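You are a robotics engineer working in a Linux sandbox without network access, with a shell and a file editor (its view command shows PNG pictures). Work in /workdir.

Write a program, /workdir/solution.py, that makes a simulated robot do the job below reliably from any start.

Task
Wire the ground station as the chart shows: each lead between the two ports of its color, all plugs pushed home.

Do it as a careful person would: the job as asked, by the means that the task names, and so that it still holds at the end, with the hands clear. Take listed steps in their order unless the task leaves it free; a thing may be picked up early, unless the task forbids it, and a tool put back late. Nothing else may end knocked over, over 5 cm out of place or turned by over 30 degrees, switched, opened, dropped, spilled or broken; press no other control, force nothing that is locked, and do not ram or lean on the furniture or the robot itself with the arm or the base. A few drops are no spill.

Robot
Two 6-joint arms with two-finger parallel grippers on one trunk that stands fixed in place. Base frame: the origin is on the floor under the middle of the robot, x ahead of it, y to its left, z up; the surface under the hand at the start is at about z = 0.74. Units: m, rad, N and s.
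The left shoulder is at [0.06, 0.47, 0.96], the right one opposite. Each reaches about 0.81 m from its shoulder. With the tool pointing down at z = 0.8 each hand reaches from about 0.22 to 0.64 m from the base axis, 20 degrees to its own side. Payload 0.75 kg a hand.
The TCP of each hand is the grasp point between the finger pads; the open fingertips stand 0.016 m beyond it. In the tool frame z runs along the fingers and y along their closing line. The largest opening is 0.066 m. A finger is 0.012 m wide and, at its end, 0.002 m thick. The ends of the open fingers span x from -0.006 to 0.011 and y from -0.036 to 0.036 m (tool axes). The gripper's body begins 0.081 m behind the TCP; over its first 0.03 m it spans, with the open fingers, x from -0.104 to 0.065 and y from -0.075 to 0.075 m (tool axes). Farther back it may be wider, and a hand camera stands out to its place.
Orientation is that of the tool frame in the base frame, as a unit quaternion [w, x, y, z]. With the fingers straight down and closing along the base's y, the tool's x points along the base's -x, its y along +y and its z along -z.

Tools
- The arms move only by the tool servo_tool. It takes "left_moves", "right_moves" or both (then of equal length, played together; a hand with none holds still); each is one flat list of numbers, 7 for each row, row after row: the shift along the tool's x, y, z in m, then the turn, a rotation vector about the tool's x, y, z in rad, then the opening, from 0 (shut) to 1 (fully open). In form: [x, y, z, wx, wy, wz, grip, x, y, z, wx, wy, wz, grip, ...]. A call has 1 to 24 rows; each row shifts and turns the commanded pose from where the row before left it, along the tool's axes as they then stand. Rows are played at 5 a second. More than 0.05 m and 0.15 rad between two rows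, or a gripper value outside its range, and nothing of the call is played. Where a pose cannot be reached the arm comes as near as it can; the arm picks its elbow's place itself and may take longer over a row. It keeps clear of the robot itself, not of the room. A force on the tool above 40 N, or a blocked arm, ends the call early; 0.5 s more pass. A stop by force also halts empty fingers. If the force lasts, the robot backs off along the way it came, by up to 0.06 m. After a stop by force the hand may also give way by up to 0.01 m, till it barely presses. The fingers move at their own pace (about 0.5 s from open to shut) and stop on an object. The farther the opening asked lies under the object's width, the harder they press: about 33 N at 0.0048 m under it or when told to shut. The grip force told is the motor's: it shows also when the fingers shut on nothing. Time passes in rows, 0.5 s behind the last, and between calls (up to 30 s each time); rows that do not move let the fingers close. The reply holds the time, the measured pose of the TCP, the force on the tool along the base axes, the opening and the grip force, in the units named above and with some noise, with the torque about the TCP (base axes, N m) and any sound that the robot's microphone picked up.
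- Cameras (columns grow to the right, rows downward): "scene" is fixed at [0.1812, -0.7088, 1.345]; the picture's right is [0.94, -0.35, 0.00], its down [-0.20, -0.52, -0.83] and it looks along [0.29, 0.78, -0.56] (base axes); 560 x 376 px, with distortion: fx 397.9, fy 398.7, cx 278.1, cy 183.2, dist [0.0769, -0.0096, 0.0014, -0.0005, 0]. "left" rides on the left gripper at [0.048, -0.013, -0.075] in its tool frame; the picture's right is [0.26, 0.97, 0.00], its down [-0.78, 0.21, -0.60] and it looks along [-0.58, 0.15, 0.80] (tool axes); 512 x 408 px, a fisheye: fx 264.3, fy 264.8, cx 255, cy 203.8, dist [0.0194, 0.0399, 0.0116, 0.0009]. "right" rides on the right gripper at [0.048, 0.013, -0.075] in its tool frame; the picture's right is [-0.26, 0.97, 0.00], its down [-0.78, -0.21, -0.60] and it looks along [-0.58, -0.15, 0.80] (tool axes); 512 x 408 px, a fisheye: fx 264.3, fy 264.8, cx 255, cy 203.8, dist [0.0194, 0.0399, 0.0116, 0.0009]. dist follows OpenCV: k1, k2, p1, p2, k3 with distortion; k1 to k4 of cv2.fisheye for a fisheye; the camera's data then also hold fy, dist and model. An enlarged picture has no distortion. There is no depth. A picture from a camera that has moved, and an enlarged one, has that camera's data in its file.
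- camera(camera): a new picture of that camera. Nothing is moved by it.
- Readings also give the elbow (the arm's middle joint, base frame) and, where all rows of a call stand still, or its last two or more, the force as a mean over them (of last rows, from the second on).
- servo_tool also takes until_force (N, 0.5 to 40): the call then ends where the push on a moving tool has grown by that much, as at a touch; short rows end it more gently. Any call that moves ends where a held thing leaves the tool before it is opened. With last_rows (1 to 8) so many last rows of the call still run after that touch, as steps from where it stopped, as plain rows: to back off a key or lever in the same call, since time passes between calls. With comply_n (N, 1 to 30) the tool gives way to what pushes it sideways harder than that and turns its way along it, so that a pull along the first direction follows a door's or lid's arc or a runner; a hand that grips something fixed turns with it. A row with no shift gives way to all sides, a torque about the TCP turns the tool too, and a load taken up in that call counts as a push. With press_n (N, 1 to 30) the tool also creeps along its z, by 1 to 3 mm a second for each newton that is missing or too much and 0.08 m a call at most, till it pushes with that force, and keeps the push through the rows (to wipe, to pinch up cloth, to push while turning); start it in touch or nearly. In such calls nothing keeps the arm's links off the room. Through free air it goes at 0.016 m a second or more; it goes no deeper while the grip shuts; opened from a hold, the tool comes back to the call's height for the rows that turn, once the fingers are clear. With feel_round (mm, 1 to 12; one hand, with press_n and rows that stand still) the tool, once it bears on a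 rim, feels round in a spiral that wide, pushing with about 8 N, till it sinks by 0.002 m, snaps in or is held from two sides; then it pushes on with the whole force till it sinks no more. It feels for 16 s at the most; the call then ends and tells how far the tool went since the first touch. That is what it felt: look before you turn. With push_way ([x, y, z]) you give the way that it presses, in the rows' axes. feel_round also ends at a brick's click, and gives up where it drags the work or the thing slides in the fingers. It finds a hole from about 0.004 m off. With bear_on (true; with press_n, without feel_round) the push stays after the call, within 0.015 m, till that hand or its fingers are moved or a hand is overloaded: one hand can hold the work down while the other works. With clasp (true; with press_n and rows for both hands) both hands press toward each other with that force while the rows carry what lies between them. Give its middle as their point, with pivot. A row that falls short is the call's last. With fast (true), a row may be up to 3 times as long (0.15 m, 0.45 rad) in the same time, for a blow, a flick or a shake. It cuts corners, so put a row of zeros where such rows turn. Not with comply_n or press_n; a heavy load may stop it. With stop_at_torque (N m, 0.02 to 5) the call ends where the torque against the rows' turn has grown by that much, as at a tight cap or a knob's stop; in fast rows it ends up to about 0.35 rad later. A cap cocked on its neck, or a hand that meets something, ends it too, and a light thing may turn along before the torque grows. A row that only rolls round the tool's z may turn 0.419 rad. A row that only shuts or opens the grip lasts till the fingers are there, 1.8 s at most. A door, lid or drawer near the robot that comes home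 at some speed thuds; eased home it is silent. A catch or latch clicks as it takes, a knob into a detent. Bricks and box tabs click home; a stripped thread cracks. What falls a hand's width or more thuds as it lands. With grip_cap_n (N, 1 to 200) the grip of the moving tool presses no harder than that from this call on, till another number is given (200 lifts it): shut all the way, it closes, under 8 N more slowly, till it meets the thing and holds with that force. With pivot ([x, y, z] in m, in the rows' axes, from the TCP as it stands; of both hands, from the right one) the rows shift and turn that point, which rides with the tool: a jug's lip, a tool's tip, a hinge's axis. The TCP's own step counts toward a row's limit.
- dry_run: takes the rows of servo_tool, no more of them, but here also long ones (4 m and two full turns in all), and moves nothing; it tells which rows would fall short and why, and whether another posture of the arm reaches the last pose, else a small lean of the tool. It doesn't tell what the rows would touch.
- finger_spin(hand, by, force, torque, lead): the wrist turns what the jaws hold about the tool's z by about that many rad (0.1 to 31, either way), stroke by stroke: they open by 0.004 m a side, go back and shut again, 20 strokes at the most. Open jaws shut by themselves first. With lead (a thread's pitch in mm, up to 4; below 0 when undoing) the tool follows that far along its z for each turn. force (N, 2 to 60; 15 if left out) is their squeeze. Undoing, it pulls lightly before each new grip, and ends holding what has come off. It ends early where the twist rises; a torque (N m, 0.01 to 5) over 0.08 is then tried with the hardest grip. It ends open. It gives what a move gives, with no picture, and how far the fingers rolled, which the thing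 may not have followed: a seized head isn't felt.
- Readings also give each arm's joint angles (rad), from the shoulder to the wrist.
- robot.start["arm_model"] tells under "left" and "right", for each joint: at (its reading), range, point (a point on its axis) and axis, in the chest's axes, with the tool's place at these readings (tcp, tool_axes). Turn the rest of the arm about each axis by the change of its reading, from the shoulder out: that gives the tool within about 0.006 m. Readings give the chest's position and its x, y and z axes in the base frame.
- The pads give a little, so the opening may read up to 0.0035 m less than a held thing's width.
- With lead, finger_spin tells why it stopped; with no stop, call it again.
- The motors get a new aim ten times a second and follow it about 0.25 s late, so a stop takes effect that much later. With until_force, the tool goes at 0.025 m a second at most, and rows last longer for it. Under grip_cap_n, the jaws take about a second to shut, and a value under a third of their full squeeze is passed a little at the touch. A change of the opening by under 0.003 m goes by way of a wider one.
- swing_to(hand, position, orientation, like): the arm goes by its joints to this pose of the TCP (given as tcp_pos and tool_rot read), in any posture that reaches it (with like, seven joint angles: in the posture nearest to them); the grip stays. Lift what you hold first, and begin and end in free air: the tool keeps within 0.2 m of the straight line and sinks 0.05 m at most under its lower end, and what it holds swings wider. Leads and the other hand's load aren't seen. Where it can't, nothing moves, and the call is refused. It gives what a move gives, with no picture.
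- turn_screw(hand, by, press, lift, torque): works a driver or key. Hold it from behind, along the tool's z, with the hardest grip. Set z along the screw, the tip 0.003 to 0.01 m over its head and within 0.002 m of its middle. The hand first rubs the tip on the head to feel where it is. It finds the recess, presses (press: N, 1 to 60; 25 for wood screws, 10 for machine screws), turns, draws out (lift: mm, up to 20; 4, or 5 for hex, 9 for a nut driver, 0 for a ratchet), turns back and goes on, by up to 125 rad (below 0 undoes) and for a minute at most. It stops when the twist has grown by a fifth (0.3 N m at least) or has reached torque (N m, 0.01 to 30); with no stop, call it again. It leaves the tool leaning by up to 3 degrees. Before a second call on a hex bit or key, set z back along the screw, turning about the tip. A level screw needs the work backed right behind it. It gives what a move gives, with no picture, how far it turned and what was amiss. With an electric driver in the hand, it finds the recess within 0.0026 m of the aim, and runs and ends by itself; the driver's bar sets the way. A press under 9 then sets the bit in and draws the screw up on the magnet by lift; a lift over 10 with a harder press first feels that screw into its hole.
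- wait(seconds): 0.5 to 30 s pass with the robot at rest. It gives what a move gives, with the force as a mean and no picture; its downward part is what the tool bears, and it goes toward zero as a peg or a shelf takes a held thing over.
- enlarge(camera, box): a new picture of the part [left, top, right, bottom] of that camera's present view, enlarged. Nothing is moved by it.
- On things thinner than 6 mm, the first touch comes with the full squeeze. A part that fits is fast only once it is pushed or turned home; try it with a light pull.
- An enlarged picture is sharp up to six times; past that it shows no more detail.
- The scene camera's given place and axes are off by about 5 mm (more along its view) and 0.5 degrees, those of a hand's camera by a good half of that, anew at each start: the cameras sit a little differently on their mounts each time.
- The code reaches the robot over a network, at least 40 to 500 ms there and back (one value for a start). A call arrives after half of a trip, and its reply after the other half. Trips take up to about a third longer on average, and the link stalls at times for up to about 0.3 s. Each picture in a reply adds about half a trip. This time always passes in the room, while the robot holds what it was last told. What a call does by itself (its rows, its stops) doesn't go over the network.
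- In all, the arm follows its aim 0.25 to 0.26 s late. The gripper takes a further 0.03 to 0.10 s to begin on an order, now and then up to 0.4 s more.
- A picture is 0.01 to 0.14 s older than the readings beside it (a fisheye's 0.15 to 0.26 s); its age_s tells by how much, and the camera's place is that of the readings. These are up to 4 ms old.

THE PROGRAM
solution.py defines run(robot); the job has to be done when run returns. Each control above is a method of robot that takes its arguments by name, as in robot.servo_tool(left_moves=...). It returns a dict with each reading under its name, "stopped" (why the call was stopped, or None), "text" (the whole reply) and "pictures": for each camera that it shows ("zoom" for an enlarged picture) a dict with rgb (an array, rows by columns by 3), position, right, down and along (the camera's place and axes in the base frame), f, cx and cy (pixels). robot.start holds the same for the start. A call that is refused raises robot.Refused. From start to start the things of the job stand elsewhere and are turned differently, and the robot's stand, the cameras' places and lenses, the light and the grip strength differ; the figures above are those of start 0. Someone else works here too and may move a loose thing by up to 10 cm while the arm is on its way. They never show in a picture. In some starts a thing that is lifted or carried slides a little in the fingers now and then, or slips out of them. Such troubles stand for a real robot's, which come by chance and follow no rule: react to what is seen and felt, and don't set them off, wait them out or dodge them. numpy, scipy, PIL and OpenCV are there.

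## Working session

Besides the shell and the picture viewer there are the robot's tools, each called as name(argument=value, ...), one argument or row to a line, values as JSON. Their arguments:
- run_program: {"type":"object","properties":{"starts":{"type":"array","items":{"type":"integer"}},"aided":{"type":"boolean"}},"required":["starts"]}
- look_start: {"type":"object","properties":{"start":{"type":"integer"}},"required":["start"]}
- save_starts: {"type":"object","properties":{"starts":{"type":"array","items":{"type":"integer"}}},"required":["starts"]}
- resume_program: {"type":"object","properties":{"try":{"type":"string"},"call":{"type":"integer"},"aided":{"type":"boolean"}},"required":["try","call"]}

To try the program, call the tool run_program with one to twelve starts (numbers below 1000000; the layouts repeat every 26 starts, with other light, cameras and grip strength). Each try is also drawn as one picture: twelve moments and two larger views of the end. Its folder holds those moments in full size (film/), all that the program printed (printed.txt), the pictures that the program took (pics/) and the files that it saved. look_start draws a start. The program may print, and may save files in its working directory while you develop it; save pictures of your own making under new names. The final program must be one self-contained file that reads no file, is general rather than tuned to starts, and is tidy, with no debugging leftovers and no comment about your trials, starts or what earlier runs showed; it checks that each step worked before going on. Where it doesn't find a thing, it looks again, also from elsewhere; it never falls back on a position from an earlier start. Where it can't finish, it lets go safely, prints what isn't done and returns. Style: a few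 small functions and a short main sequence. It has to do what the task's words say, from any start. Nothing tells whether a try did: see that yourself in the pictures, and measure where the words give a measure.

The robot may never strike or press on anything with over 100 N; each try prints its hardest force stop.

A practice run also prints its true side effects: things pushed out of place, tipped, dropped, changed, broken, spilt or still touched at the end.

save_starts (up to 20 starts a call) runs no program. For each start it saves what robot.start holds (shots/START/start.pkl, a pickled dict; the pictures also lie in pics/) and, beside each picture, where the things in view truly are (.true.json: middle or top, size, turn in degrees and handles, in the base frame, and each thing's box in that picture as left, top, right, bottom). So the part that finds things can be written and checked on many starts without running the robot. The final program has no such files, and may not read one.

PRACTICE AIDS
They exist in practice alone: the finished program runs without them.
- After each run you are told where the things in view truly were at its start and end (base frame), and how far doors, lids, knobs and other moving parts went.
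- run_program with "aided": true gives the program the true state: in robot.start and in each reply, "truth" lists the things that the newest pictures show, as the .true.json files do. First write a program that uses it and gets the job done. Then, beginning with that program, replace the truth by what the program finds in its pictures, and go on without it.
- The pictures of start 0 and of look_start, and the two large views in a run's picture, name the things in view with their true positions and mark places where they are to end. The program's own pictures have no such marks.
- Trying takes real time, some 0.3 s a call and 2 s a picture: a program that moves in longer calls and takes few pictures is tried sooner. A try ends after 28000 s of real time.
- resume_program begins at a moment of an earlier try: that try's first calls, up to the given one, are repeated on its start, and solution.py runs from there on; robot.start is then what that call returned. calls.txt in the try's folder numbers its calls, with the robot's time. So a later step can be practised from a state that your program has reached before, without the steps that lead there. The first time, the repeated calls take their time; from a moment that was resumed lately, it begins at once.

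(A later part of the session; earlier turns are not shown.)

run_program(
  starts=[1,5,10,18],
  aided=true,
)

```text
start 1: the program ran to its end; ended at 50 s after 50 calls; force stops 0; side effects: none; picture: runs/009_start1/film.png
truly, at the start (base frame, m): red lead middle [0.318, 0.121, 0.743]; red plug middle [0.291, 0.364, 0.746], turned -173.0 degrees; red plug middle [0.377, -0.113, 0.746], turned -150.0 degrees; blue lead middle [0.357, -0.007, 0.743]; blue plug middle [0.313, 0.225, 0.75], turned -163.0 degrees; blue plug middle [0.357, -0.243, 0.746], turned -175.0 degrees; yellow lead middle [0.457, 0.023, 0.743]; yellow plug middle [0.477, 0.272, 0.746], turned 175.0 degrees; yellow plug middle [0.436, -0.226, 0.746], turned 175.0 degrees; green lead middle [0.242, 0.0, 0.743]; green plug middle [0.248, 0.25, 0.746], turned 179.0 degrees; green plug middle [0.236, -0.25, 0.746], turned 179.0 degrees; blue stick end middle [0.395, 0.415, 0.759], turned -90.0 degrees; peg block middle [0.42, 0.415, 0.747], turned -90.0 degrees; stick gimbal middle [0.38, 0.485, 0.762], turned -90.0 degrees
truly, at the end (base frame, m): red lead middle [0.318, 0.121, 0.743]; red plug middle [0.291, 0.364, 0.746], turned -173.0 degrees; red plug middle [0.377, -0.113, 0.746], turned -150.0 degrees; blue lead middle [0.357, -0.007, 0.743]; blue plug middle [0.313, 0.225, 0.75], turned -163.0 degrees; blue plug middle [0.357, -0.243, 0.746], turned -175.0 degrees; yellow lead middle [0.457, 0.023, 0.743]; yellow plug middle [0.477, 0.272, 0.746], turned 175.0 degrees; yellow plug middle [0.436, -0.226, 0.746], turned 175.0 degrees; green lead middle [0.242, 0.0, 0.743]; green plug middle [0.248, 0.25, 0.746], turned 179.0 degrees; green plug middle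 [0.236, -0.25, 0.746], turned 179.0 degrees; wiring chart middle [0.715, 0.127, 0.923], turned -92.0 degrees; blue stick end middle [0.445, 0.415, 0.759], turned -90.0 degrees; peg block middle [0.42, 0.415, 0.747], turned -90.0 degrees; blue stick end middle [0.395, 0.415, 0.759], turned -90.0 degrees
 deg [0.1 0.  0.4]
   need [-3.8  2.7 -1.4 -2.   2.5  3.6] left [-5.9 12.1 -9.4 -7.2  1.2 13.6] err mm [-0.4  0.1 -1.6] deg [-0.1  0.2  0.4]
   need [ 0.4  3.5 -0.8  1.4  0.7  7.9] left [ 5.7  7.3 -4.1 -4.5 -5.   2.9] err mm [-0.1  1.2  0.8] deg [ 0.1  0.  -0.4]
target [0.01, 0, 0]
   need [-19.6  11.7 -25.9  17.3  -0.7 -44.1] left [-3.5  6.7 -5.4 -5.  -1.2 -2.1] err mm [-0.3 -1.2  0.7] deg [ 0.1 -0.1 -0.4]
   need [ 2.2 -0.7 -1.  -0.8  0.  -5.8] left [  8.4 -17.   -3.3  -9.4  -5.2  -1.8] err mm [-0.9 -1.2 -0.1] deg [-0.  -0.1 -0.4]
   need [ 2.8 -0.6  2.2 -3.3 -3.7  0.4] left [  7.3 -15.3   9.2 -14.1  -5.1   9.4] err mm [ 1.1  0.4 -0.2] deg [-0.1 -0.2  0.2]
   need [-1.1  1.6 -0.7 -7.  -1.1  9. ] left [-4.7 10.  -7.5 -6.  -1.8  2.6] err mm [ 0.2  0.1 -0.9] deg [-0.1  0.3  0.4]
target [0.005, 0.001, 0.001]
   need [-11.1   7.9 -17.4  17.9   5.1 -20. ] left [-8.   5.4 -5.1 -3.7 -2.4 -3.5] err mm [0.9 0.8 1.6] deg [-0.3 -0.1  0.1]
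   need [-3.3 -4.6  2.6  1.2 -3.7 -1.7] left [ -7.  -17.8   9.3  -7.2  -4.1   2.5] err mm [ 0.2 -1.   1.4] deg [-0.2 -0.2 -0.1]
   need [ 1.  -2.5  0.2 -2.4 -2.4  3.1] left [  6.7 -17.1  -0.1 -13.5  -7.1   6.3] err mm [ 1.5 -0.6  0.8] deg [-0.1 -0.3 -0.1]
   need [-0.6  0.6 -2.  -7.5 -3.1  3.7] left [ -7.6   5.7  -4.2 -11.5  -4.3   9.9] err mm [-0.4  1.  -0.6] deg [0.  0.2 0.4]
target [0, 0, -0.01]
   need [ -0.6  20.9   4.7 -19.4 -16.2  29.9] left [ -7.7  10.1   7.5 -10.9  -4.7  14.2] err mm [-0.1  0.  -1.7] deg [-0.1  0.1  0.2]
   need [-0.1  4.  -1.3  0.9 -0.7  4. ] left [-0.3  8.5 -6.1 -2.3 -3.5  5.7] err mm [ 0.1 -0.9  1.1] deg [-0.1  0.  -0.3]
   need [ 0.2 -1.6 -1.9  4.9 -0.1 -8.5] left [ -0.6 -18.2  -2.4 -12.9  -4.6   4.4] err mm [ 0.1  1.  -0. ] deg [ 0.1 -0.2  0. ]
   need [-0.1 -1.2  4.  -9.4 -1.1  8.1] left [ -0.3 -17.    7.   -6.5   3.1   6.8] err mm [-0.8  1.3 -0.9] deg [0.2 0.3 0.4]
target [0, 0.001, 0.001]
   need [-1.3 -2.7  2.7  5.4  7.6 -1.4] left [ -3.6 -16.4   6.9 -10.3   2.4   8.7] err mm [-1.8 -0.8 -0.5] deg [0.1 0.2 0.1]
   need [4.2 0.5 0.  2.4 4.7 3.2] left [  8.6   6.7   2.9 -12.7  -3.4   7.6] err mm [-0.1 -1.8  1. ] deg [-0.3 -0.2 -0.3]
   need [ 1.9 -1.9  0.7 -2.6 -5.7  1. ] left [  7.  -17.5   7.7  -8.1  -7.7   8.4] err mm [ 1.  -1.3  0.6] deg [-0.6 -0.2 -0.1]
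   need [ -1.6  -1.1   0.9  -1.7 -10.9   2.5] left [ -5.2 -18.3   7.4  -5.7  -9.    4.7] err mm [0.5 0.2 0.4] deg [-0.1  0.   0.1]
[[ -5.2498 -18.2536  -2.3555  -5.7459  -8.9924   4.4362]
 [  6.9829   6.7093   7.3983 -12.6586  -3.3532   7.6412]]

start 5: the program ran to its end; ended at 49 s after 47 calls; force stops 0; side effects: none; picture: runs/009_start5/film.png
truly, at the start (base frame, m): red lead middle [0.445, 0.067, 0.743]; red plug middle [0.423, 0.313, 0.746], turned -173.0 degrees; red plug middle [0.496, -0.173, 0.746], turned -167.0 degrees; blue lead middle [0.331, 0.064, 0.743]; blue plug middle [0.339, 0.312, 0.746], turned 178.0 degrees; blue plug middle [0.324, -0.183, 0.746], turned 178.0 degrees; yellow lead middle [0.463, -0.036, 0.744]; yellow plug middle [0.515, 0.209, 0.746], turned 168.0 degrees; yellow plug middle [0.394, -0.276, 0.746], turned 162.0 degrees; green lead middle [0.276, 0.1, 0.743]; green plug middle [0.275, 0.35, 0.746], turned -180.0 degrees; green plug middle [0.278, -0.15, 0.746], turned -180.0 degrees; blue stick end middle [0.395, 0.415, 0.759], turned -90.0 degrees; blue stick end middle [0.445, 0.415, 0.759], turned -90.0 degrees; peg block middle [0.42, 0.415, 0.747], turned -90.0 degrees; wiring chart middle [0.707, -0.012, 0.923], turned -100.0 degrees
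truly, at the end (base frame, m): red lead middle [0.445, 0.067, 0.743]; red plug middle [0.423, 0.313, 0.746], turned -173.0 degrees; red plug middle [0.496, -0.173, 0.746], turned -167.0 degrees; blue lead middle [0.331, 0.064, 0.743]; blue plug middle [0.339, 0.312, 0.746], turned 178.0 degrees; blue plug middle [0.324, -0.183, 0.746], turned 178.0 degrees; yellow lead middle [0.463, -0.036, 0.744]; yellow plug middle [0.515, 0.209, 0.746], turned 168.0 degrees; yellow plug middle [0.394, -0.276, 0.746], turned 162.0 degrees; green lead middle [0.276, 0.1, 0.743]; green plug middle [0.275, 0.35, 0.746], turned -180.0 degrees; green plug middle [0.278, -0.15, 0.746], turned -180.0 degrees; blue stick end middle [0.445, 0.415, 0.759], turned -90.0 degrees; peg block middle [0.42, 0.415, 0.747], turned -90.0 degrees; blue stick end middle [0.395, 0.415, 0.759], turned -90.0 degrees; wiring chart middle [0.707, -0.012, 0.923], turned -100.0 degrees
.2] deg [-0.1 -0.2 -0.6]
   need [-0.5 -0.3 -3.2 -0.7 -4.6 -9.8] left [-2.9 -6.9 -3.  -7.  -8.1 -0.2] err mm [ 0.7  0.7 -0.4] deg [-0.1 -0.2  0.2]
   need [-0.9  0.8  1.7 -8.5 -2.2 11. ] left [-2.1  6.2  5.5  5.5  0.9 -1.4] err mm [-0.5  0.4 -0.2] deg [0.1 0.3 0.5]
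target [0.01, 0, 0]
   need [-16.5  18.  -35.3  25.2  11.7 -34.7] left [-3.3  5.6 -5.1  8.4 -4.3 -7.2] err mm [0.6 0.  0.7] deg [ 0.   0.  -0.1]
   need [-1.3 -0.6 -2.   3.4  1.  -6.7] left [ -4.  -22.    0.1  -0.5  -8.9  -1.1] err mm [ 0.1  0.9 -0.2] deg [ 0.  -0.2 -0.1]
   need [-0.7 -1.6  5.4 -8.9 -4.7  6.1] left [ -3.1 -18.3   8.8  -0.6  -3.2   2.5] err mm [-0.7  0.3 -2.4] deg [ 0.2  0.  -0.2]
   need [ 0.9  3.6  3.4 -6.2 -4.1  4. ] left [ 4.9  5.   8.9  4.9 -5.7  1.7] err mm [ 0.  -0.1  0. ] deg [-0.3  0.1  0.2]
target [0.005, 0.001, 0.001]
   need [-11.3   4.  -12.9  15.1  -0.8 -20.4] left [-1.1  6.8 -5.3 -3.6 -4.4  1.9] err mm [ 0.7 -1.4  0.8] deg [ 0.  -0.2  0. ]
   need [ 2.1  1.8 -5.3 -3.3  2.8  3.2] left [ 5.1  4.6  0.4 -2.8 -7.8  2. ] err mm [-0.6  1.6 -0.2] deg [ 0.4 -0.1 -0.2]
   need [ 0.3 -2.2  5.7 -7.7  1.1  0.4] left [  2.4 -19.2  11.2  -3.8  -8.1   5.5] err mm [-0.5  0.3 -0.2] deg [-0.   0.   0.1]
   need [ 0.4 -0.8  2.2 -1.1 -0.3  3.7] left [  5.5 -19.3  12.6  -0.5  -8.5   2.7] err mm [-0.7 -0.2 -0.5] deg [-0.1  0.1  0.1]
target [0, 0, -0.01]
   need [  0.4  20.5   5.2 -18.3 -20.7  27. ] left [ 5.4  7.5 10.3 -7.5 -6.4 14. ] err mm [ 0.6 -0.2 -0.5] deg [-0.2 -0.1  0.4]
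   need [-0.2  2.4 -1.6 -3.5 -0.9 11.2] left [  2.2   4.3   1.4 -11.8  -6.4  16.9] err mm [0.4 0.2 1.5] deg [ 0.  -0.2  0. ]
   need [ 0.  -3.2  1.1 -4.2  0.8  2.8] left [  2.2 -22.1  10.6  -2.6  -9.8   4.4] err mm [-0.6 -1.   0.9] deg [-0.4  0.2  0. ]
   need [ 0.1 -2.8  0.3  9.2 -2.5 -4.9] left [  2.  -19.9   6.6  -6.4  -6.1   6.6] err mm [-0.1  0.6 -1.1] deg [0.1 0.  0.1]
target [0, 0.001, 0.001]
   need [-1.7 -1.9  4.1 -2.1  0.   2.5] left [ -2.4 -19.4   8.7   5.9  -3.   -1.8] err mm [-0.1  0.7 -0.3] deg [ 0.3  0.3 -0.2]
   need [ -1.4   0.6  -1.9   8.7   4.1 -13.8] left [-3.3  3.5 -1.2  5.1 -4.3 -3. ] err mm [-0.2  0.   0.5] deg [-0.   0.3  0.1]
   need [-0.8 -0.8 -2.6 11.5  3.8 -9.5] left [ -2.6 -20.4   0.1  -2.   -3.6   1.2] err mm [0.2 0.3 0.5] deg [ 0.1 -0.2 -0.1]
   need [ 0.7 -1.1  1.4 -7.2  0.6  4.2] left [  6.8 -19.6   8.7  -3.   -2.1   8.1] err mm [ 0.2  0.3 -0. ] deg [ 0.7 -0.2 -0.8]
[[ -2.5983 -19.6049   0.1293  -2.9536  -6.102    1.1876]
 [  6.7508   3.4822   8.6723  -2.02    -3.6368   8.1261]]

start 10: the program ran to its end; ended at 55 s after 47 calls; force stops 0; side effects: none; picture: runs/009_start10/film.png
truly, at the start (base frame, m): red lead middle [0.493, 0.016, 0.743]; red plug middle [0.522, 0.262, 0.746], turned 173.0 degrees; red plug middle [0.464, -0.23, 0.746], turned 173.0 degrees; blue lead middle [0.385, 0.132, 0.743]; blue plug middle [0.439, 0.373, 0.746], turned 168.0 degrees; blue plug middle [0.333, -0.111, 0.746], turned 168.0 degrees; yellow lead middle [0.389, 0.112, 0.744]; yellow plug middle [0.348, 0.358, 0.746], turned -171.0 degrees; yellow plug middle [0.427, -0.135, 0.746], turned -171.0 degrees; green lead middle [0.247, 0.003, 0.743]; green plug middle [0.249, 0.253, 0.746], turned 180.0 degrees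; green plug middle [0.245, -0.247, 0.746], turned 180.0 degrees; wiring chart middle [0.73, 0.095, 0.923], turned -97.0 degrees
truly, at the end (base frame, m): red lead middle [0.493, 0.016, 0.743]; red plug middle [0.522, 0.262, 0.746], turned 173.0 degrees; red plug middle [0.464, -0.23, 0.746], turned 173.0 degrees; blue lead middle [0.385, 0.132, 0.743]; blue plug middle [0.439, 0.373, 0.746], turned 168.0 degrees; blue plug middle [0.333, -0.111, 0.746], turned 168.0 degrees; yellow lead middle [0.389, 0.112, 0.744]; yellow plug middle [0.348, 0.358, 0.746], turned -171.0 degrees; yellow plug middle [0.427, -0.135, 0.746], turned -171.0 degrees; green lead middle [0.247, 0.003, 0.743]; green plug middle [0.249, 0.253, 0.746], turned 180.0 degrees; green plug middle [0.245, -0.247, 0.746], turned 180.0 degrees; wiring chart middle [0.73, 0.095, 0.923], turned -97.0 degrees; blue stick end middle [0.445, 0.465, 0.759], turned -90.0 degrees; peg block middle [0.42, 0.465, 0.747], turned -90.0 degrees; blue stick end middle [0.395, 0.465, 0.759], turned -90.0 degrees
.8 -3.4  8.  -8.5  0.3 11.3] left [  4.5 -20.5  11.6  -5.3  -6.8   5.4] err mm [-0.2  0.5  0. ] deg [-0.2  0.3  0.2]
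   need [-2.1 -1.2  0.3  9.6 -0.3 -5.6] left [ -4.3 -16.4  -0.4 -15.   -1.2  15.5] err mm [ 0.7 -0.1 -0.5] deg [-0.1 -0.1  0.7]
   need [ 1.   4.1 -4.9 -4.1  5.6 15. ] left [ 5.1  8.5 -7.  -7.4 -1.8 11.3] err mm [0.7 0.2 0.6] deg [ 0.1 -0.1  0.4]
   need [ 0.7  1.4 -4.5 -2.   7.7  5.8] left [ 4.9  7.2 -5.7 -7.  -1.4 12.7] err mm [-0.2  0.4  0.2] deg [-0.   0.   0.1]
target [0.01, 0, 0]
   need [-17.4  15.4 -30.2  16.9   3.4 -32.5] left [-6.3  6.7 -3.3 -7.  -5.7  4.6] err mm [-0.5  0.4 -0.8] deg [-0.1  0.3 -0.3]
   need [ -2.1  -0.6   2.6   7.6  -4.4 -10.6] left [ -6.  -19.1  12.6  -7.   -6.    0.9] err mm [ 0.  -0.5  1.1] deg [-0.1 -0.1 -0.3]
   need [ 0.3 -2.6  0.9 -0.1 -1.8 -3.6] left [  4.9 -18.1  12.7 -14.2  -6.8  11.1] err mm [ 0.6  0.2 -0.1] deg [-0.1 -0.2  0.2]
   need [ 0.   0.9  0.2 -7.4 -0.7 10.4] left [ -0.8   7.1   4.9 -14.3  -5.9  18.2] err mm [0.7 0.5 0.1] deg [ 0.1 -0.2  0. ]
target [0.005, 0.001, 0.001]
   need [-10.2   5.1 -13.    2.3   2.2 -14.1] left [-8.3  3.8  0.2 -9.2 -7.6  2.5] err mm [0.5 1.3 0.8] deg [ 0.2 -0.1 -0.4]
   need [-2.4 -3.4  3.7 -2.4 -1.9 -8.3] left [ -6.5 -21.7  13.7 -10.4  -7.1  11.2] err mm [-0.9 -1.   1.3] deg [-0.5  0.   0.5]
   need [ 1.9 -3.6  1.1  3.8 -0.1  8.9] left [  6.9 -18.4   9.3 -14.2  -0.3  22.2] err mm [ 0.3 -0.1 -0.3] deg [ 0.3 -0.1  0.1]
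target [0, 0, -0.01]
   need [  2.   24.   -0.5 -26.6 -12.4  30.3] left [  7.7   7.8   0.7 -10.3  -2.   12.4] err mm [-1.1  1.2 -2.4] deg [ 0.7  0.3 -0.4]
   need [  0.8   4.    0.8   0.8   4.7 -10.5] left [ 5.3  6.4  8.3 -6.4 -1.6 -2. ] err mm [0.4 1.6 0.6] deg [ 0.4  0.2 -0.1]
   need [ -2.5  -1.6  -0.9   5.8   5.9 -13.3] left [ -4.8 -17.6  -1.4 -12.5   0.3   5.7] err mm [-0.3 -0.8  0.1] deg [-0.2  0.   0.4]
   need [ 1.7  0.8 -2.1  1.4  2.   8.1] left [  6.5   4.2   2.7 -11.9 -10.3  17.1] err mm [-0.7 -1.7  0.2] deg [-0.6 -0.1 -0.1]
target [0, 0.001, 0.001]
   need [ -0.3  -6.2   7.3   0.2 -10.8   2.6] left [ -4.6 -20.4  11.2 -10.3  -4.3   9.4] err mm [-0.6 -0.1  0.5] deg [-0.1  0.  -0.1]
   need [ 0.3 -2.8  3.   1.2 -2.4 -2.1] left [  0.9 -20.7  12.2  -7.2  -6.7   6.6] err mm [-0.5 -0.3 -0.3] deg [-0.1  0.1 -0.1]
   need [-0.1 -0.4  1.1  4.2 -2.4 -4.8] left [  0.8 -19.8  10.8 -12.3  -4.4   4.7] err mm [ 0.2  0.2 -0.1] deg [0.1 0.  0. ]
[[ -4.5533 -19.8301   2.6617 -10.3365  -4.4069   4.7186]
 [  6.5077   4.1775  10.7626 -12.2842 -10.2723  17.0691]]

start 18: the program ran to its end; ended at 47 s after 50 calls; force stops 0; side effects: none; picture: runs/009_start18/film.png
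truly, at the start (base frame, m): red lead middle [0.447, -0.027, 0.744]; red plug middle [0.49, 0.216, 0.746], turned 166.0 degrees; red plug middle [0.445, -0.273, 0.746], turned -172.0 degrees; blue lead middle [0.411, -0.128, 0.744]; blue plug middle [0.467, 0.109, 0.746], turned 165.0 degrees; blue plug middle [0.351, -0.363, 0.746], turned 171.0 degrees; yellow lead middle [0.393, -0.04, 0.744]; yellow plug middle [0.321, 0.198, 0.746], turned -167.0 degrees; yellow plug middle [0.461, -0.277, 0.746], turned -172.0 degrees; green lead middle [0.226, -0.118, 0.743]; green plug middle [0.227, 0.133, 0.746], turned 180.0 degrees; green plug middle [0.225, -0.367, 0.746], turned 180.0 degrees; blue stick end middle [0.395, 0.315, 0.759], turned -90.0 degrees; blue stick end middle [0.445, 0.315, 0.759], turned -90.0 degrees; peg block middle [0.42, 0.315, 0.747], turned -90.0 degrees; stick gimbal middle [0.38, 0.385, 0.762], turned -90.0 degrees
truly, at the end (base frame, m): red lead middle [0.447, -0.027, 0.744]; red plug middle [0.49, 0.216, 0.746], turned 166.0 degrees; red plug middle [0.445, -0.273, 0.746], turned -172.0 degrees; blue lead middle [0.411, -0.128, 0.744]; blue plug middle [0.467, 0.109, 0.746], turned 165.0 degrees; blue plug middle [0.351, -0.363, 0.746], turned 171.0 degrees; yellow lead middle [0.393, -0.04, 0.744]; yellow plug middle [0.321, 0.198, 0.746], turned -167.0 degrees; yellow plug middle [0.461, -0.277, 0.746], turned -172.0 degrees; green lead middle [0.226, -0.118, 0.743]; green plug middle [0.227, 0.133, 0.746], turned 180.0 degrees; green plug middle [0.225, -0.367, 0.746], turned 180.0 degrees; blue stick end middle [0.445, 0.315, 0.759], turned -90.0 degrees; peg block middle [0.42, 0.315, 0.747], turned -90.0 degrees; blue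 stick end middle [0.395, 0.315, 0.759], turned -90.0 degrees; stick gimbal middle [0.465, 0.385, 0.762], turned -90.0 degrees
5.7 -8.9  1.6 12. ] left [  3.7 -13.7  10.5  -7.4  -1.4  -1.2] err mm [-0.5 -0.4 -0.5] deg [-0.1  0.1 -0.5]
   need [-1.  -1.1  3.2  3.9 -7.5 -9.9] left [ -8.5 -15.3  10.5 -11.5  -7.6   3.5] err mm [ 1.5 -0.9  1.3] deg [-0.3 -0.3 -0.3]
   need [-1.5 -1.6 -0.1 -6.  -7.3  0.6] left [ -7.1 -16.3   2.2 -16.4  -7.7   7.3] err mm [ 0.6 -0.5  1.1] deg [ 0.  -0.3 -0.1]
   need [ 1.4 -1.1 -0.2 -9.1 -0.1  6.3] left [  3.9 -16.2   2.2  -5.7  -0.4  -0.1] err mm [-1.2  0.4 -0.6] deg [-0.1  0.4  0.6]
target [0.01, 0, 0]
   need [-16.9  16.7 -31.9  27.7   7.1 -33.3] left [ -4.7  13.4 -13.3  -0.5   8.5  -6.5] err mm [-0.5 -1.   0.2] deg [0.2 0.3 0.1]
   need [ 2.3  2.3 -7.4 10.7  9.8 -9.7] left [  3.3   8.2  -6.6   5.5  -1.4 -15.1] err mm [-1.2 -0.6  0.5] deg [-0.4  0.1 -0.5]
   need [ -0.6  -5.3   6.8   6.1 -10.   -8.6] left [ -5.6 -18.2   6.4  -0.2  -0.8  -6.1] err mm [1.8 0.5 2.4] deg [-0.  -0.3  0.5]
   need [-0.8 -2.  -4.1 -6.3  6.8  9.5] left [ -6.1 -16.1  -3.5 -12.5   0.9   9.1] err mm [-0.3  2.  -1.6] deg [0.3 0.  0.3]
target [0.005, 0.001, 0.001]
   need [-10.4   6.3  -9.6   2.8   4.2 -10.2] left [-3.9  9.2 -6.  -2.3  2.8 -3.1] err mm [-0.1 -1.   0.3] deg [ 0.  -0.1  0. ]
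   need [ 2.2  0.9 -2.3 -2.   1.7  3. ] left [  5.7   5.3   1.8 -10.2   5.3   7.7] err mm [-2.7  1.1 -0.6] deg [ 0.3  0.3 -0.1]
   need [ 2.4 -3.9  7.9  2.3  2.5 -1.3] left [  7.2 -17.    7.9  -4.5   2.3   2.3] err mm [-0.4 -0.8  0.2] deg [-0.1 -0.1 -0.3]
   need [ 1.4 -0.9  1.5 -2.3 -3.1 -0. ] left [  8.3 -13.8   5.4 -15.4   1.9   4.9] err mm [ 0.3 -0.1 -0.7] deg [ 0.3 -0.1 -0.1]
target [0, 0, -0.01]
   need [  1.2  23.9   1.4 -26.7 -16.5  28.9] left [ 2.9 11.   4.  -3.8 -1.2 -2.9] err mm [ 0.5  1.5 -3. ] deg [-0.   0.5  0.1]
   need [ -5.4   5.4  -1.   11.5  -3.6 -10.6] left [-9.3  9.9  0.4  1.9  0.7 -6.3] err mm [1.5 1.9 0.6] deg [-0.1  0.1  0.4]
   need [-5.4 -1.2 -1.3  6.5  1.8 -3.2] left [ -5.4 -12.5  -0.3 -10.4   3.8   5. ] err mm [-0.1 -1.   0.2] deg [ 0.1 -0.3 -0.1]
   need [  3.9   1.2  -0.6 -12.4   1.3  11.4] left [  5.1  10.3  -0.7 -11.9  -2.7   5.3] err mm [ 0.4 -2.   0.5] deg [-0.3 -0.3 -0.2]
target [0, 0.001, 0.001]
   need [ 0.6 -3.5  2.8 -7.1 -6.7  5.8] left [  5.4 -16.4   7.4 -16.   -3.4   9.8] err mm [ 0.  -0.3  1.3] deg [-0.2 -0.2 -0.1]
   need [ 0.3 -3.9  3.4 -4.1 -4.1  4.4] left [  0.8 -17.    9.7 -20.9  -3.8  19.1] err mm [-0.3  0.3 -0.1] deg [-0.1 -0.1  0.2]
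[[ -5.3858 -16.9945  -0.7409 -20.9302  -3.7966   5.0048]
 [  5.3679  10.3023   9.6754 -10.3534  -2.6928  19.0725]]
```

```bash
cd /workdir; ls runs; cat runs/009_start1/printed.txt
```

```text
002_start1
004_start0
005_start0
006_start0
007_start0
008_start0
009_start1
009_start10
009_start18
009_start5
left travel [0.26 0.33 1.  ] moved [-0.22 -0.53  0.73 -0.05 -0.3  -0.2 ] lead mrad [-4.6  3.6  3.6 -5.6 -1.9 -7.1]
left travel [0.26 0.33 1.  ] moved [-0.01  0.    0.    0.   -0.   -0.01] lead mrad [ 0.8  5.4  1.5 -7.7 -0.1  0.7]
right travel [ 0.26 -0.33  1.  ] moved [-0.08 -0.67  0.7  -0.05 -0.13 -0.06] lead mrad [-2.7 -2.2  0.2 -4.4  9.  -3.9]
right travel [ 0.26 -0.33  1.  ] moved [ 0. -0.  0.  0.  0.  0.] lead mrad [-3.  -0.3 -2.  -4.4  9.2 -4.2]
left travel [0.28 0.11 1.  ] moved [ 0.4   0.6  -0.65 -0.03  0.09  0.4 ] lead mrad [ 3.8  8.9 -7.4  2.4 -4.3  5.6]
left travel [0.26 0.33 1.  ] moved [-0.39 -0.59  0.64  0.03 -0.09 -0.39] lead mrad [-10.5  -2.1   5.5  -2.2   1.9 -11.9]
right travel [ 0.28 -0.11  1.  ] moved [ 0.4   0.59 -0.64 -0.03  0.08  0.4 ] lead mrad [  2.8  10.1 -16.4   3.4   6.1   1.7]
right travel [ 0.26 -0.33  1.  ] moved [-0.4  -0.59  0.64  0.03 -0.08 -0.4 ] lead mrad [-0.4  1.7 -1.5 -1.9  9.8 -6.2]
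left travel [0.42 0.15 0.84] moved [ 0.21  0.83 -0.33 -0.64 -0.66  0.72] lead mrad [ 10.   12.7 -14.5  -5.5   4.6   8.5]
left travel [0.45 0.15 0.82] moved [-0.04  0.1  -0.09 -0.01 -0.02 -0.02] lead mrad [ -7.6  11.1 -11.   -0.5  -7.5 -11.4]
target [0, 0, 0]
   need [ -7.6  11.1 -11.   -0.5  -7.5 -11.4] left [ -8.8   6.7  -6.7   3.7  -9.6 -15.4] err mm [ 3.8  0.3 -1.4] deg [-0.1  0.  -0.4]
   need [ -8.8   6.7  -6.7   3.7  -9.6 -15.4] left [-7.9  8.3 -7.6 -1.8 -4.3 -8.2] err mm [-0.2  0.7 -0.5] deg [0.1 0.  0.4]
   need [ 0.9  1.4 -0.7 -2.4  5.2  7.7] left [  1.3   6.8  -3.9 -11.6  -4.2  11.9] err mm [ 0.1 -0.2  0.4] deg [-0.1 -0.3 -0. ]
target [0, 0, 0.002]
   need [ 1.3 -5.7  3.  -7.2 -0.4  6.5] left [ 2.8 -4.5  0.8  0.4 -2.6 -1.3] err mm [-1.5 -0.8  1.3] deg [-0.1  0.3 -0.3]
   need [  1.5  -4.5   0.8  12.1   1.6 -13.3] left [ 3.9 -9.5  2.7  5.1 -1.7 -9.6] err mm [-1.1 -0.1  1.5] deg [-0.2  0.1  0.2]
   need [ 1.1 -5.   1.9  6.8  2.5 -1.3] left [  4.7 -14.4   5.2  -4.   -7.4   1.4] err mm [ 0.7 -1.   2.3] deg [-0.3 -0.5 -0.2]
   need [ 0.8 -4.9  2.5 -9.  -5.7  6.8] left [  6.8 -18.7   7.2 -13.7  -5.5  11.7] err mm [ 0.7 -0.6  2.4] deg [-0.1 -0.6 -0. ]
target [0, -0.002, 0]
   need [  5.2  -0.7  -5.  -11.8   2.8  12.6] left [  7.1 -16.6  -5.1  -7.8  -4.4   8.8] err mm [-0.8  0.2 -1. ] deg [0.1 0.3 0.1]
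   need [ 0.4  1.7 -0.8  6.2  3.  -3. ] left [ 6.1  7.9 -5.5 -2.  -0.9 -4.7] err mm [ 0.   1.  -0.6] deg [-0.   0.1  0.5]
   need [-1.   1.1 -0.4  1.8  3.4  5.2] left [-7.6  8.1  1.  -2.4  0.3  7.2] err mm [-0.2  0.2 -0.2] deg [ 0.1  0.  -0.1]
target [0.002, 0.002, -0.002]
   need [-6.1  4.1  1.7 -4.  -6.  -2.3] left [-6.3  8.6  5.4 -2.6 -5.2 -1.8] err mm [-0.6 -1.   0. ] deg [-0.1  0.1 -0. ]
   need [ 1.3  0.3 -1.5  5.4  0.2 -3.2] left [ 8.5 -3.  -8.2 -4.3  0.1  0.3] err mm [-0.1 -1.   0.3] deg [-0.  -0.1  0.1]
   need [ 2.4  1.1 -2.7 -1.9  2.5  5. ] left [ 8.3  9.4 -8.5 -6.7  1.9 11.9] err mm [ 0.4  0.5 -0.1] deg [ 0.1 -0.1  0.1]
   need [-0.2  0.7 -0.2 -4.1  1.6  4.7] left [ 0.3  8.5 -1.  -8.6  0.4  8.9] err mm [0.4 0.1 0.4] deg [ 0.1 -0.1 -0.2]
target [-0.003, 0, 0]
   need [ 4.4 -5.9 10.2 -7.  -2.5  7.3] left [  8.1 -19.2  11.5  -8.6  -6.6   5.6] err mm [-1.2  1.2 -0.5] deg [ 0.2  0.1 -0.2]
   need [-0.2 -2.7  6.2  0.2 -1.5 -3.4] left [ -2.9 -16.5  10.   -8.3  -4.    3.8] err mm [ 1.4  1.9 -0.9] deg [0.1 0.  0.4]
   need [-3.8  2.7 -1.4 -2.   2.5  3.6] left [-5.9 12.1 -9.4 -7.2  1.2 13.6] err mm [-0.4  0.1 -1.6] deg [-0.1  0.2  0.4]
   need [ 0.4  3.5 -0.8  1.4  0.7  7.9] left [ 5.7  7.3 -4.1 -4.5 -5.   2.9] err mm [-0.1  1.2  0.8] deg [ 0.1  0.  -0.4]
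target [0.01, 0, 0]
   need [-19.6  11.7 -25.9  17.3  -0.7 -44.1] left [-3.5  6.7 -5.4 -5.  -1.2 -2.1] err mm [-0.3 -1.2  0.7] deg [ 0.1 -0.1 -0.4]
   need [ 2.2 -0.7 -1.  -0.8  0.  -5.8] left [  8.4 -17.   -3.3  -9.4  -5.2  -1.8] err mm [-0.9 -1.2 -0.1] deg [-0.  -0.1 -0.4]
   need [ 2.8 -0.6  2.2 -3.3 -3.7  0.4] left [  7.3 -15.3   9.2 -14.1  -5.1   9.4] err mm [ 1.1  0.4 -0.2] deg [-0.1 -0.2  0.2]
   need [-1.1  1.6 -0.7 -7.  -1.1  9. ] left [-4.7 10.  -7.5 -6.  -1.8  2.6] err mm [ 0.2  0.1 -0.9] deg [-0.1  0.3  0.4]
target [0.005, 0.001, 0.001]
   need [-11.1   7.9 -17.4  17.9   5.1 -20. ] left [-8.   5.4 -5.1 -3.7 -2.4 -3.5] err mm [0.9 0.8 1.6] deg [-0.3 -0.1  0.1]
   need [-3.3 -4.6  2.6  1.2 -3.7 -1.7] left [ -7.  -17.8   9.3  -7.2  -4.1   2.5] err mm [ 0.2 -1.   1.4] deg [-0.2 -0.2 -0.1]
   need [ 1.  -2.5  0.2 -2.4 -2.4  3.1] left [  6.7 -17.1  -0.1 -13.5  -7.1   6.3] err mm [ 1.5 -0.6  0.8] deg [-0.1 -0.3 -0.1]
   need [-0.6  0.6 -2.  -7.5 -3.1  3.7] left [ -7.6   5.7  -4.2 -11.5  -4.3   9.9] err mm [-0.4  1.  -0.6] deg [0.  0.2 0.4]
target [0, 0, -0.01]
   need [ -0.6  20.9   4.7 -19.4 -16.2  29.9] left [ -7.7  10.1   7.5 -10.9  -4.7  14.2] err mm [-0.1  0.  -1.7] deg [-0.1  0.1  0.2]
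   need [-0.1  4.  -1.3  0.9 -0.7  4. ] left [-0.3  8.5 -6.1 -2.3 -3.5  5.7] err mm [ 0.1 -0.9  1.1] deg [-0.1  0.  -0.3]
   need [ 0.2 -1.6 -1.9  4.9 -0.1 -8.5] left [ -0.6 -18.2  -2.4 -12.9  -4.6   4.4] err mm [ 0.1  1.  -0. ] deg [ 0.1 -0.2  0. ]
   need [-0.1 -1.2  4.  -9.4 -1.1  8.1] left [ -0.3 -17.    7.   -6.5   3.1   6.8] err mm [-0.8  1.3 -0.9] deg [0.2 0.3 0.4]
target [0, 0.001, 0.001]
   need [-1.3 -2.7  2.7  5.4  7.6 -1.4] left [ -3.6 -16.4   6.9 -10.3   2.4   8.7] err mm [-1.8 -0.8 -0.5] deg [0.1 0.2 0.1]
   need [4.2 0.5 0.  2.4 4.7 3.2] left [  8.6   6.7   2.9 -12.7  -3.4   7.6] err mm [-0.1 -1.8  1. ] deg [-0.3 -0.2 -0.3]
   need [ 1.9 -1.9  0.7 -2.6 -5.7  1. ] left [  7.  -17.5   7.7  -8.1  -7.7   8.4] err mm [ 1.  -1.3  0.6] deg [-0.6 -0.2 -0.1]
   need [ -1.6  -1.1   0.9  -1.7 -10.9   2.5] left [ -5.2 -18.3   7.4  -5.7  -9.    4.7] err mm [0.5 0.2 0.4] deg [-0.1  0.   0.1]
[[ -5.2498 -18.2536  -2.3555  -5.7459  -8.9924   4.4362]
 [  6.9829   6.7093   7.3983 -12.6586  -3.3532   7.6412]]
```

```bash
cd /workdir && ls && ls dev runs && cat dev/arm1.py && cat dev/geo.py && cat dev/e6.py
```

```text
dev
grid.py
mont.py
mont2.py
pics
runs
shots
solution.py
start0
v
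dev:
a1.py
a2.py
a3.py
arm1.py
e1.py
e2.py
e3.py
e4.py
e5.py
e6.py
geo.py
lib0.py

runs:
002_start1
004_start0
005_start0
006_start0
007_start0
008_start0
009_start1
009_start10
009_start18
009_start5
import numpy as np, cv2, pickle
from scipy.spatial.transform import Rotation
np.set_printoptions(precision=4,suppress=True,linewidth=200)
MAX_OPENING=0.066
def turn(v): return Rotation.from_rotvec(v).as_matrix()
def turn_between(a,b): return Rotation.from_matrix(b@a.T).as_rotvec()
def attitude(heading,pitch,roll=0.):
    return Rotation.from_euler('ZXY',[heading,roll,-pitch],degrees=True).as_matrix()@np.diag([-1.,1,-1])
LOG=[]
class Arm:
    def __init__(self,robot,side):
        self.robot,self.side=robot,side
        self.model=robot.start['arm_model'][side]
        self.read(robot.start)
        self.aim=(self.pos,self.rot); self.angles=np.zeros(3); self.opening=MAX_OPENING
        self.lag=np.zeros((2,6))
    def read(self,r):
        self.reply=r
        self.pos=np.array(r[self.side+'_tcp_pos']); self.rot=Rotation.from_quat(np.roll(r[self.side+'_tool_rot'],-1)).as_matrix()
        self.joints=np.array(r[self.side+'_joint angles']); self.width=r[self.side+'_width']; self.force=np.array(r[self.side+'_wrist_force'])
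    def jacobian(self):
        rot,shift,cols=np.eye(3),np.zeros(3),[]
        for q,at,axis,point in zip(self.joints,*(self.model[k] for k in ('at','axis','point'))):
            if any(axis):
                axis,point=rot@axis,rot@point+shift
                cols.append((axis,point))
                step=turn(axis*(q-at)); rot,shift=step@rot,step@(shift-point)+point
        tcp=rot@self.model['tcp']+shift
        return np.array([[*np.cross(a,tcp-p),*a] for a,p in cols]).T
    def offset(self,pos,rot): return np.r_[pos-self.pos,turn_between(self.rot,rot)]
    def play(self,poses,rest=0,**kw):
        rows=[]
        for pos,rot in poses+[poses[-1]]*rest:
            p,r=self.aim
            rows.append([*(r.T@(pos-p)),*Rotation.from_matrix(r.T@rot).as_rotvec(),self.opening/MAX_OPENING]); self.aim=(pos,rot)
        for i in range(0,len(rows),24):
            self.read(self.robot.servo_tool(**{self.side+'_moves':np.ravel(rows[i:i+24]).tolist()},**kw))
            if self.reply['stopped']:
                print('STOP',self.reply['stopped']); self.aim=(self.pos,self.rot); return False
        return True
    def travel(self,pos,angles=None,rest=0,step=0.035):
        angles=self.angles if angles is None else np.array(angles,float); pos=np.array(pos,float); p0=self.aim[0]
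        n=int(max(np.linalg.norm(pos-p0)/step,np.abs(angles-self.angles).sum()/6.5))+1
        poses=[(p0+(pos-p0)*t,attitude(*(self.angles+(angles-self.angles)*t))) for t in np.arange(1,n+1)/n]
        self.angles=angles; q0=self.joints
        ok=self.play(poses,rest)
        lead=np.linalg.solve(self.jacobian(),self.offset(*self.aim)); moved=np.delete(self.joints-q0,2)
        print(self.side,'travel',pos,'moved',moved.round(2),'lead mrad',(lead*1000).round(1))
        return ok
    def nudge(self,pos,rot,rest=0):
        J=self.jacobian(); need=np.linalg.solve(J,self.offset(pos,rot)); way=(need>0).astype(int); j=np.arange(6)
        live=np.abs(need)>np.array([3,3,4,15,10,30])*1e-4
        lead=np.where(live,need+self.lag[way,j],need+self.lag.mean(0))
        d=J@lead
        self.play([(self.pos+d[:3],turn(d[3:])@self.rot)],rest)
        left=np.linalg.solve(self.jacobian(),self.offset(*self.aim))
        self.lag[way[live],j[live]]=left[live]
        e=self.offset(pos,rot)
        print('   need',(need*1000).round(1),'left',(left*1000).round(1),'err mm',(e[:3]*1000).round(1),'deg',np.degrees(e[3:]).round(1))
        return e
    def look(self,tag='',box=None):
        r=self.robot.camera(camera=self.side) if box is None else self.robot.enlarge(camera=self.side,box=box)
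        p=r['pictures'][self.side if box is None else 'zoom']
        LOG.append(dict(tag=tag,side=self.side,pic=p,truth=r.get('truth'),pos=self.pos,rot=self.rot,joints=self.joints,width=self.width)); return p
def dump(name='log.pkl'): pickle.dump(LOG,open(name,'wb'))
import numpy as np, cv2, pickle, json
from scipy.spatial.transform import Rotation as Rot
from scipy.optimize import least_squares
np.set_printoptions(precision=4,suppress=True,linewidth=200)
def axes(p): 
    M=np.array([p['right'],p['down'],p['along']],float).T
    u,_,vt=np.linalg.svd(M); return u@vt
def proj_cam(p,X):
    X=np.atleast_2d(X); m=p.get('model'); fy=p.get('fy',p['f'])
    if m=='fisheye':
        r=np.hypot(X[:,0],X[:,1]); th=np.arctan2(r,X[:,2]); k=p['dist']
        d=th*(1+k[0]*th**2+k[1]*th**4+k[2]*th**6+k[3]*th**8)/np.maximum(r,1e-12)
        x,y=X[:,0]*d,X[:,1]*d
    else:
        x,y=X[:,0]/X[:,2],X[:,1]/X[:,2]
        if m=='radial':
            k=p['dist']; r2=x*x+y*y; g=1+k[0]*r2+k[1]*r2**2+k[4]*r2**3
            x,y=x*g+2*k[2]*x*y+k[3]*(r2+2*x*x), y*g+k[2]*(r2+2*y*y)+2*k[3]*x*y
    return np.c_[p['f']*x+p['cx'],fy*y+p['cy']]
def proj(p,X,R=None,t=None):
    R=axes(p) if R is None else R; t=np.array(p['position']) if t is None else t
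    return proj_cam(p,(np.atleast_2d(X)-t)@R)
def rays_cam(p,uv):
    uv=np.atleast_2d(uv).astype(float); K=np.array([[p['f'],0,p['cx']],[0,p.get('fy',p['f']),p['cy']],[0,0,1]]); m=p.get('model')
    if m=='fisheye': n=cv2.fisheye.undistortPoints(uv[:,None],K,np.array(p['dist']))[:,0]
    else: n=cv2.undistortPoints(uv[:,None],K,np.array(p['dist']) if m else None)[:,0]
    r=np.c_[n,np.ones(len(n))]; return r/np.linalg.norm(r,axis=1)[:,None]
def q2R(q): return Rot.from_quat([q[1],q[2],q[3],q[0]]).as_matrix()
def load(s): return pickle.load(open(f'shots/{s}/start.pkl','rb'))
def truth(s,c): return json.load(open(f'shots/{s}/pics/000_{c}.true.json'))['things']
from scipy.ndimage import map_coordinates
def loadpic(run,name):
    p=json.load(open(f'{run}/pics/{name}.json')); p['rgb']=cv2.imread(f'{run}/pics/{name}.png')[:,:,::-1].copy()
    for k in ['position','right','down','along']: p[k]=np.array(p[k])
    return p
def ring_px(p,uv,rmax):
    g=cv2.GaussianBlur(p['rgb'].astype(np.float32).mean(2),(0,0),0.8); c=np.array(uv,float)
    for it in range(4):
        a=np.linspace(0,2*np.pi,48,endpoint=False); r=np.arange(2,rmax,0.1)
        xs=c[0]+np.outer(np.cos(a),r); ys=c[1]+np.outer(np.sin(a),r)
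        v=map_coordinates(g,[ys,xs],order=3); k=np.gradient(v,axis=1).argmax(1)
        pts=np.c_[xs[range(48),k],ys[range(48),k]].astype(np.float32)
        e=cv2.fitEllipse(pts); c=np.array(e[0])
    return c,e[1]
def run(robot):
    L,R=Arm(robot,'left'),Arm(robot,'right')
    for A,s in ((L,1),(R,-1)):
        A.travel([0.26,s*0.33,1.0],(0,5,0),rest=1); A.look('open')
        A.opening=0; A.travel(A.aim[0],rest=3); A.look('wide')
    for A,s in ((L,1),(R,-1)):
        A.travel([0.28,s*0.11,1.0],(0,5,0),rest=2); A.look('wide')
        A.travel([0.26,s*0.33,1.0])
    A=L
    A.travel([0.42,0.15,0.84],(0,30,0))
    p=np.array([0.45,0.15,0.82]); Rg=attitude(0,30); A.travel(p)
    for d in [[0,0,0],[0,0,0.002],[0,-0.002,0],[0.002,0.002,-0.002],[-0.003,0,0],[0.01,0,0],[0.005,0.001,0.001],[0,0,-0.01],[0,0.001,0.001]]:
        p=p+d; print('target',d)
        for i in range(4):
            e=A.nudge(p,Rg)
            if np.linalg.norm(e[:3])<0.0005: break
    print(A.lag*1000)
    dump()
```

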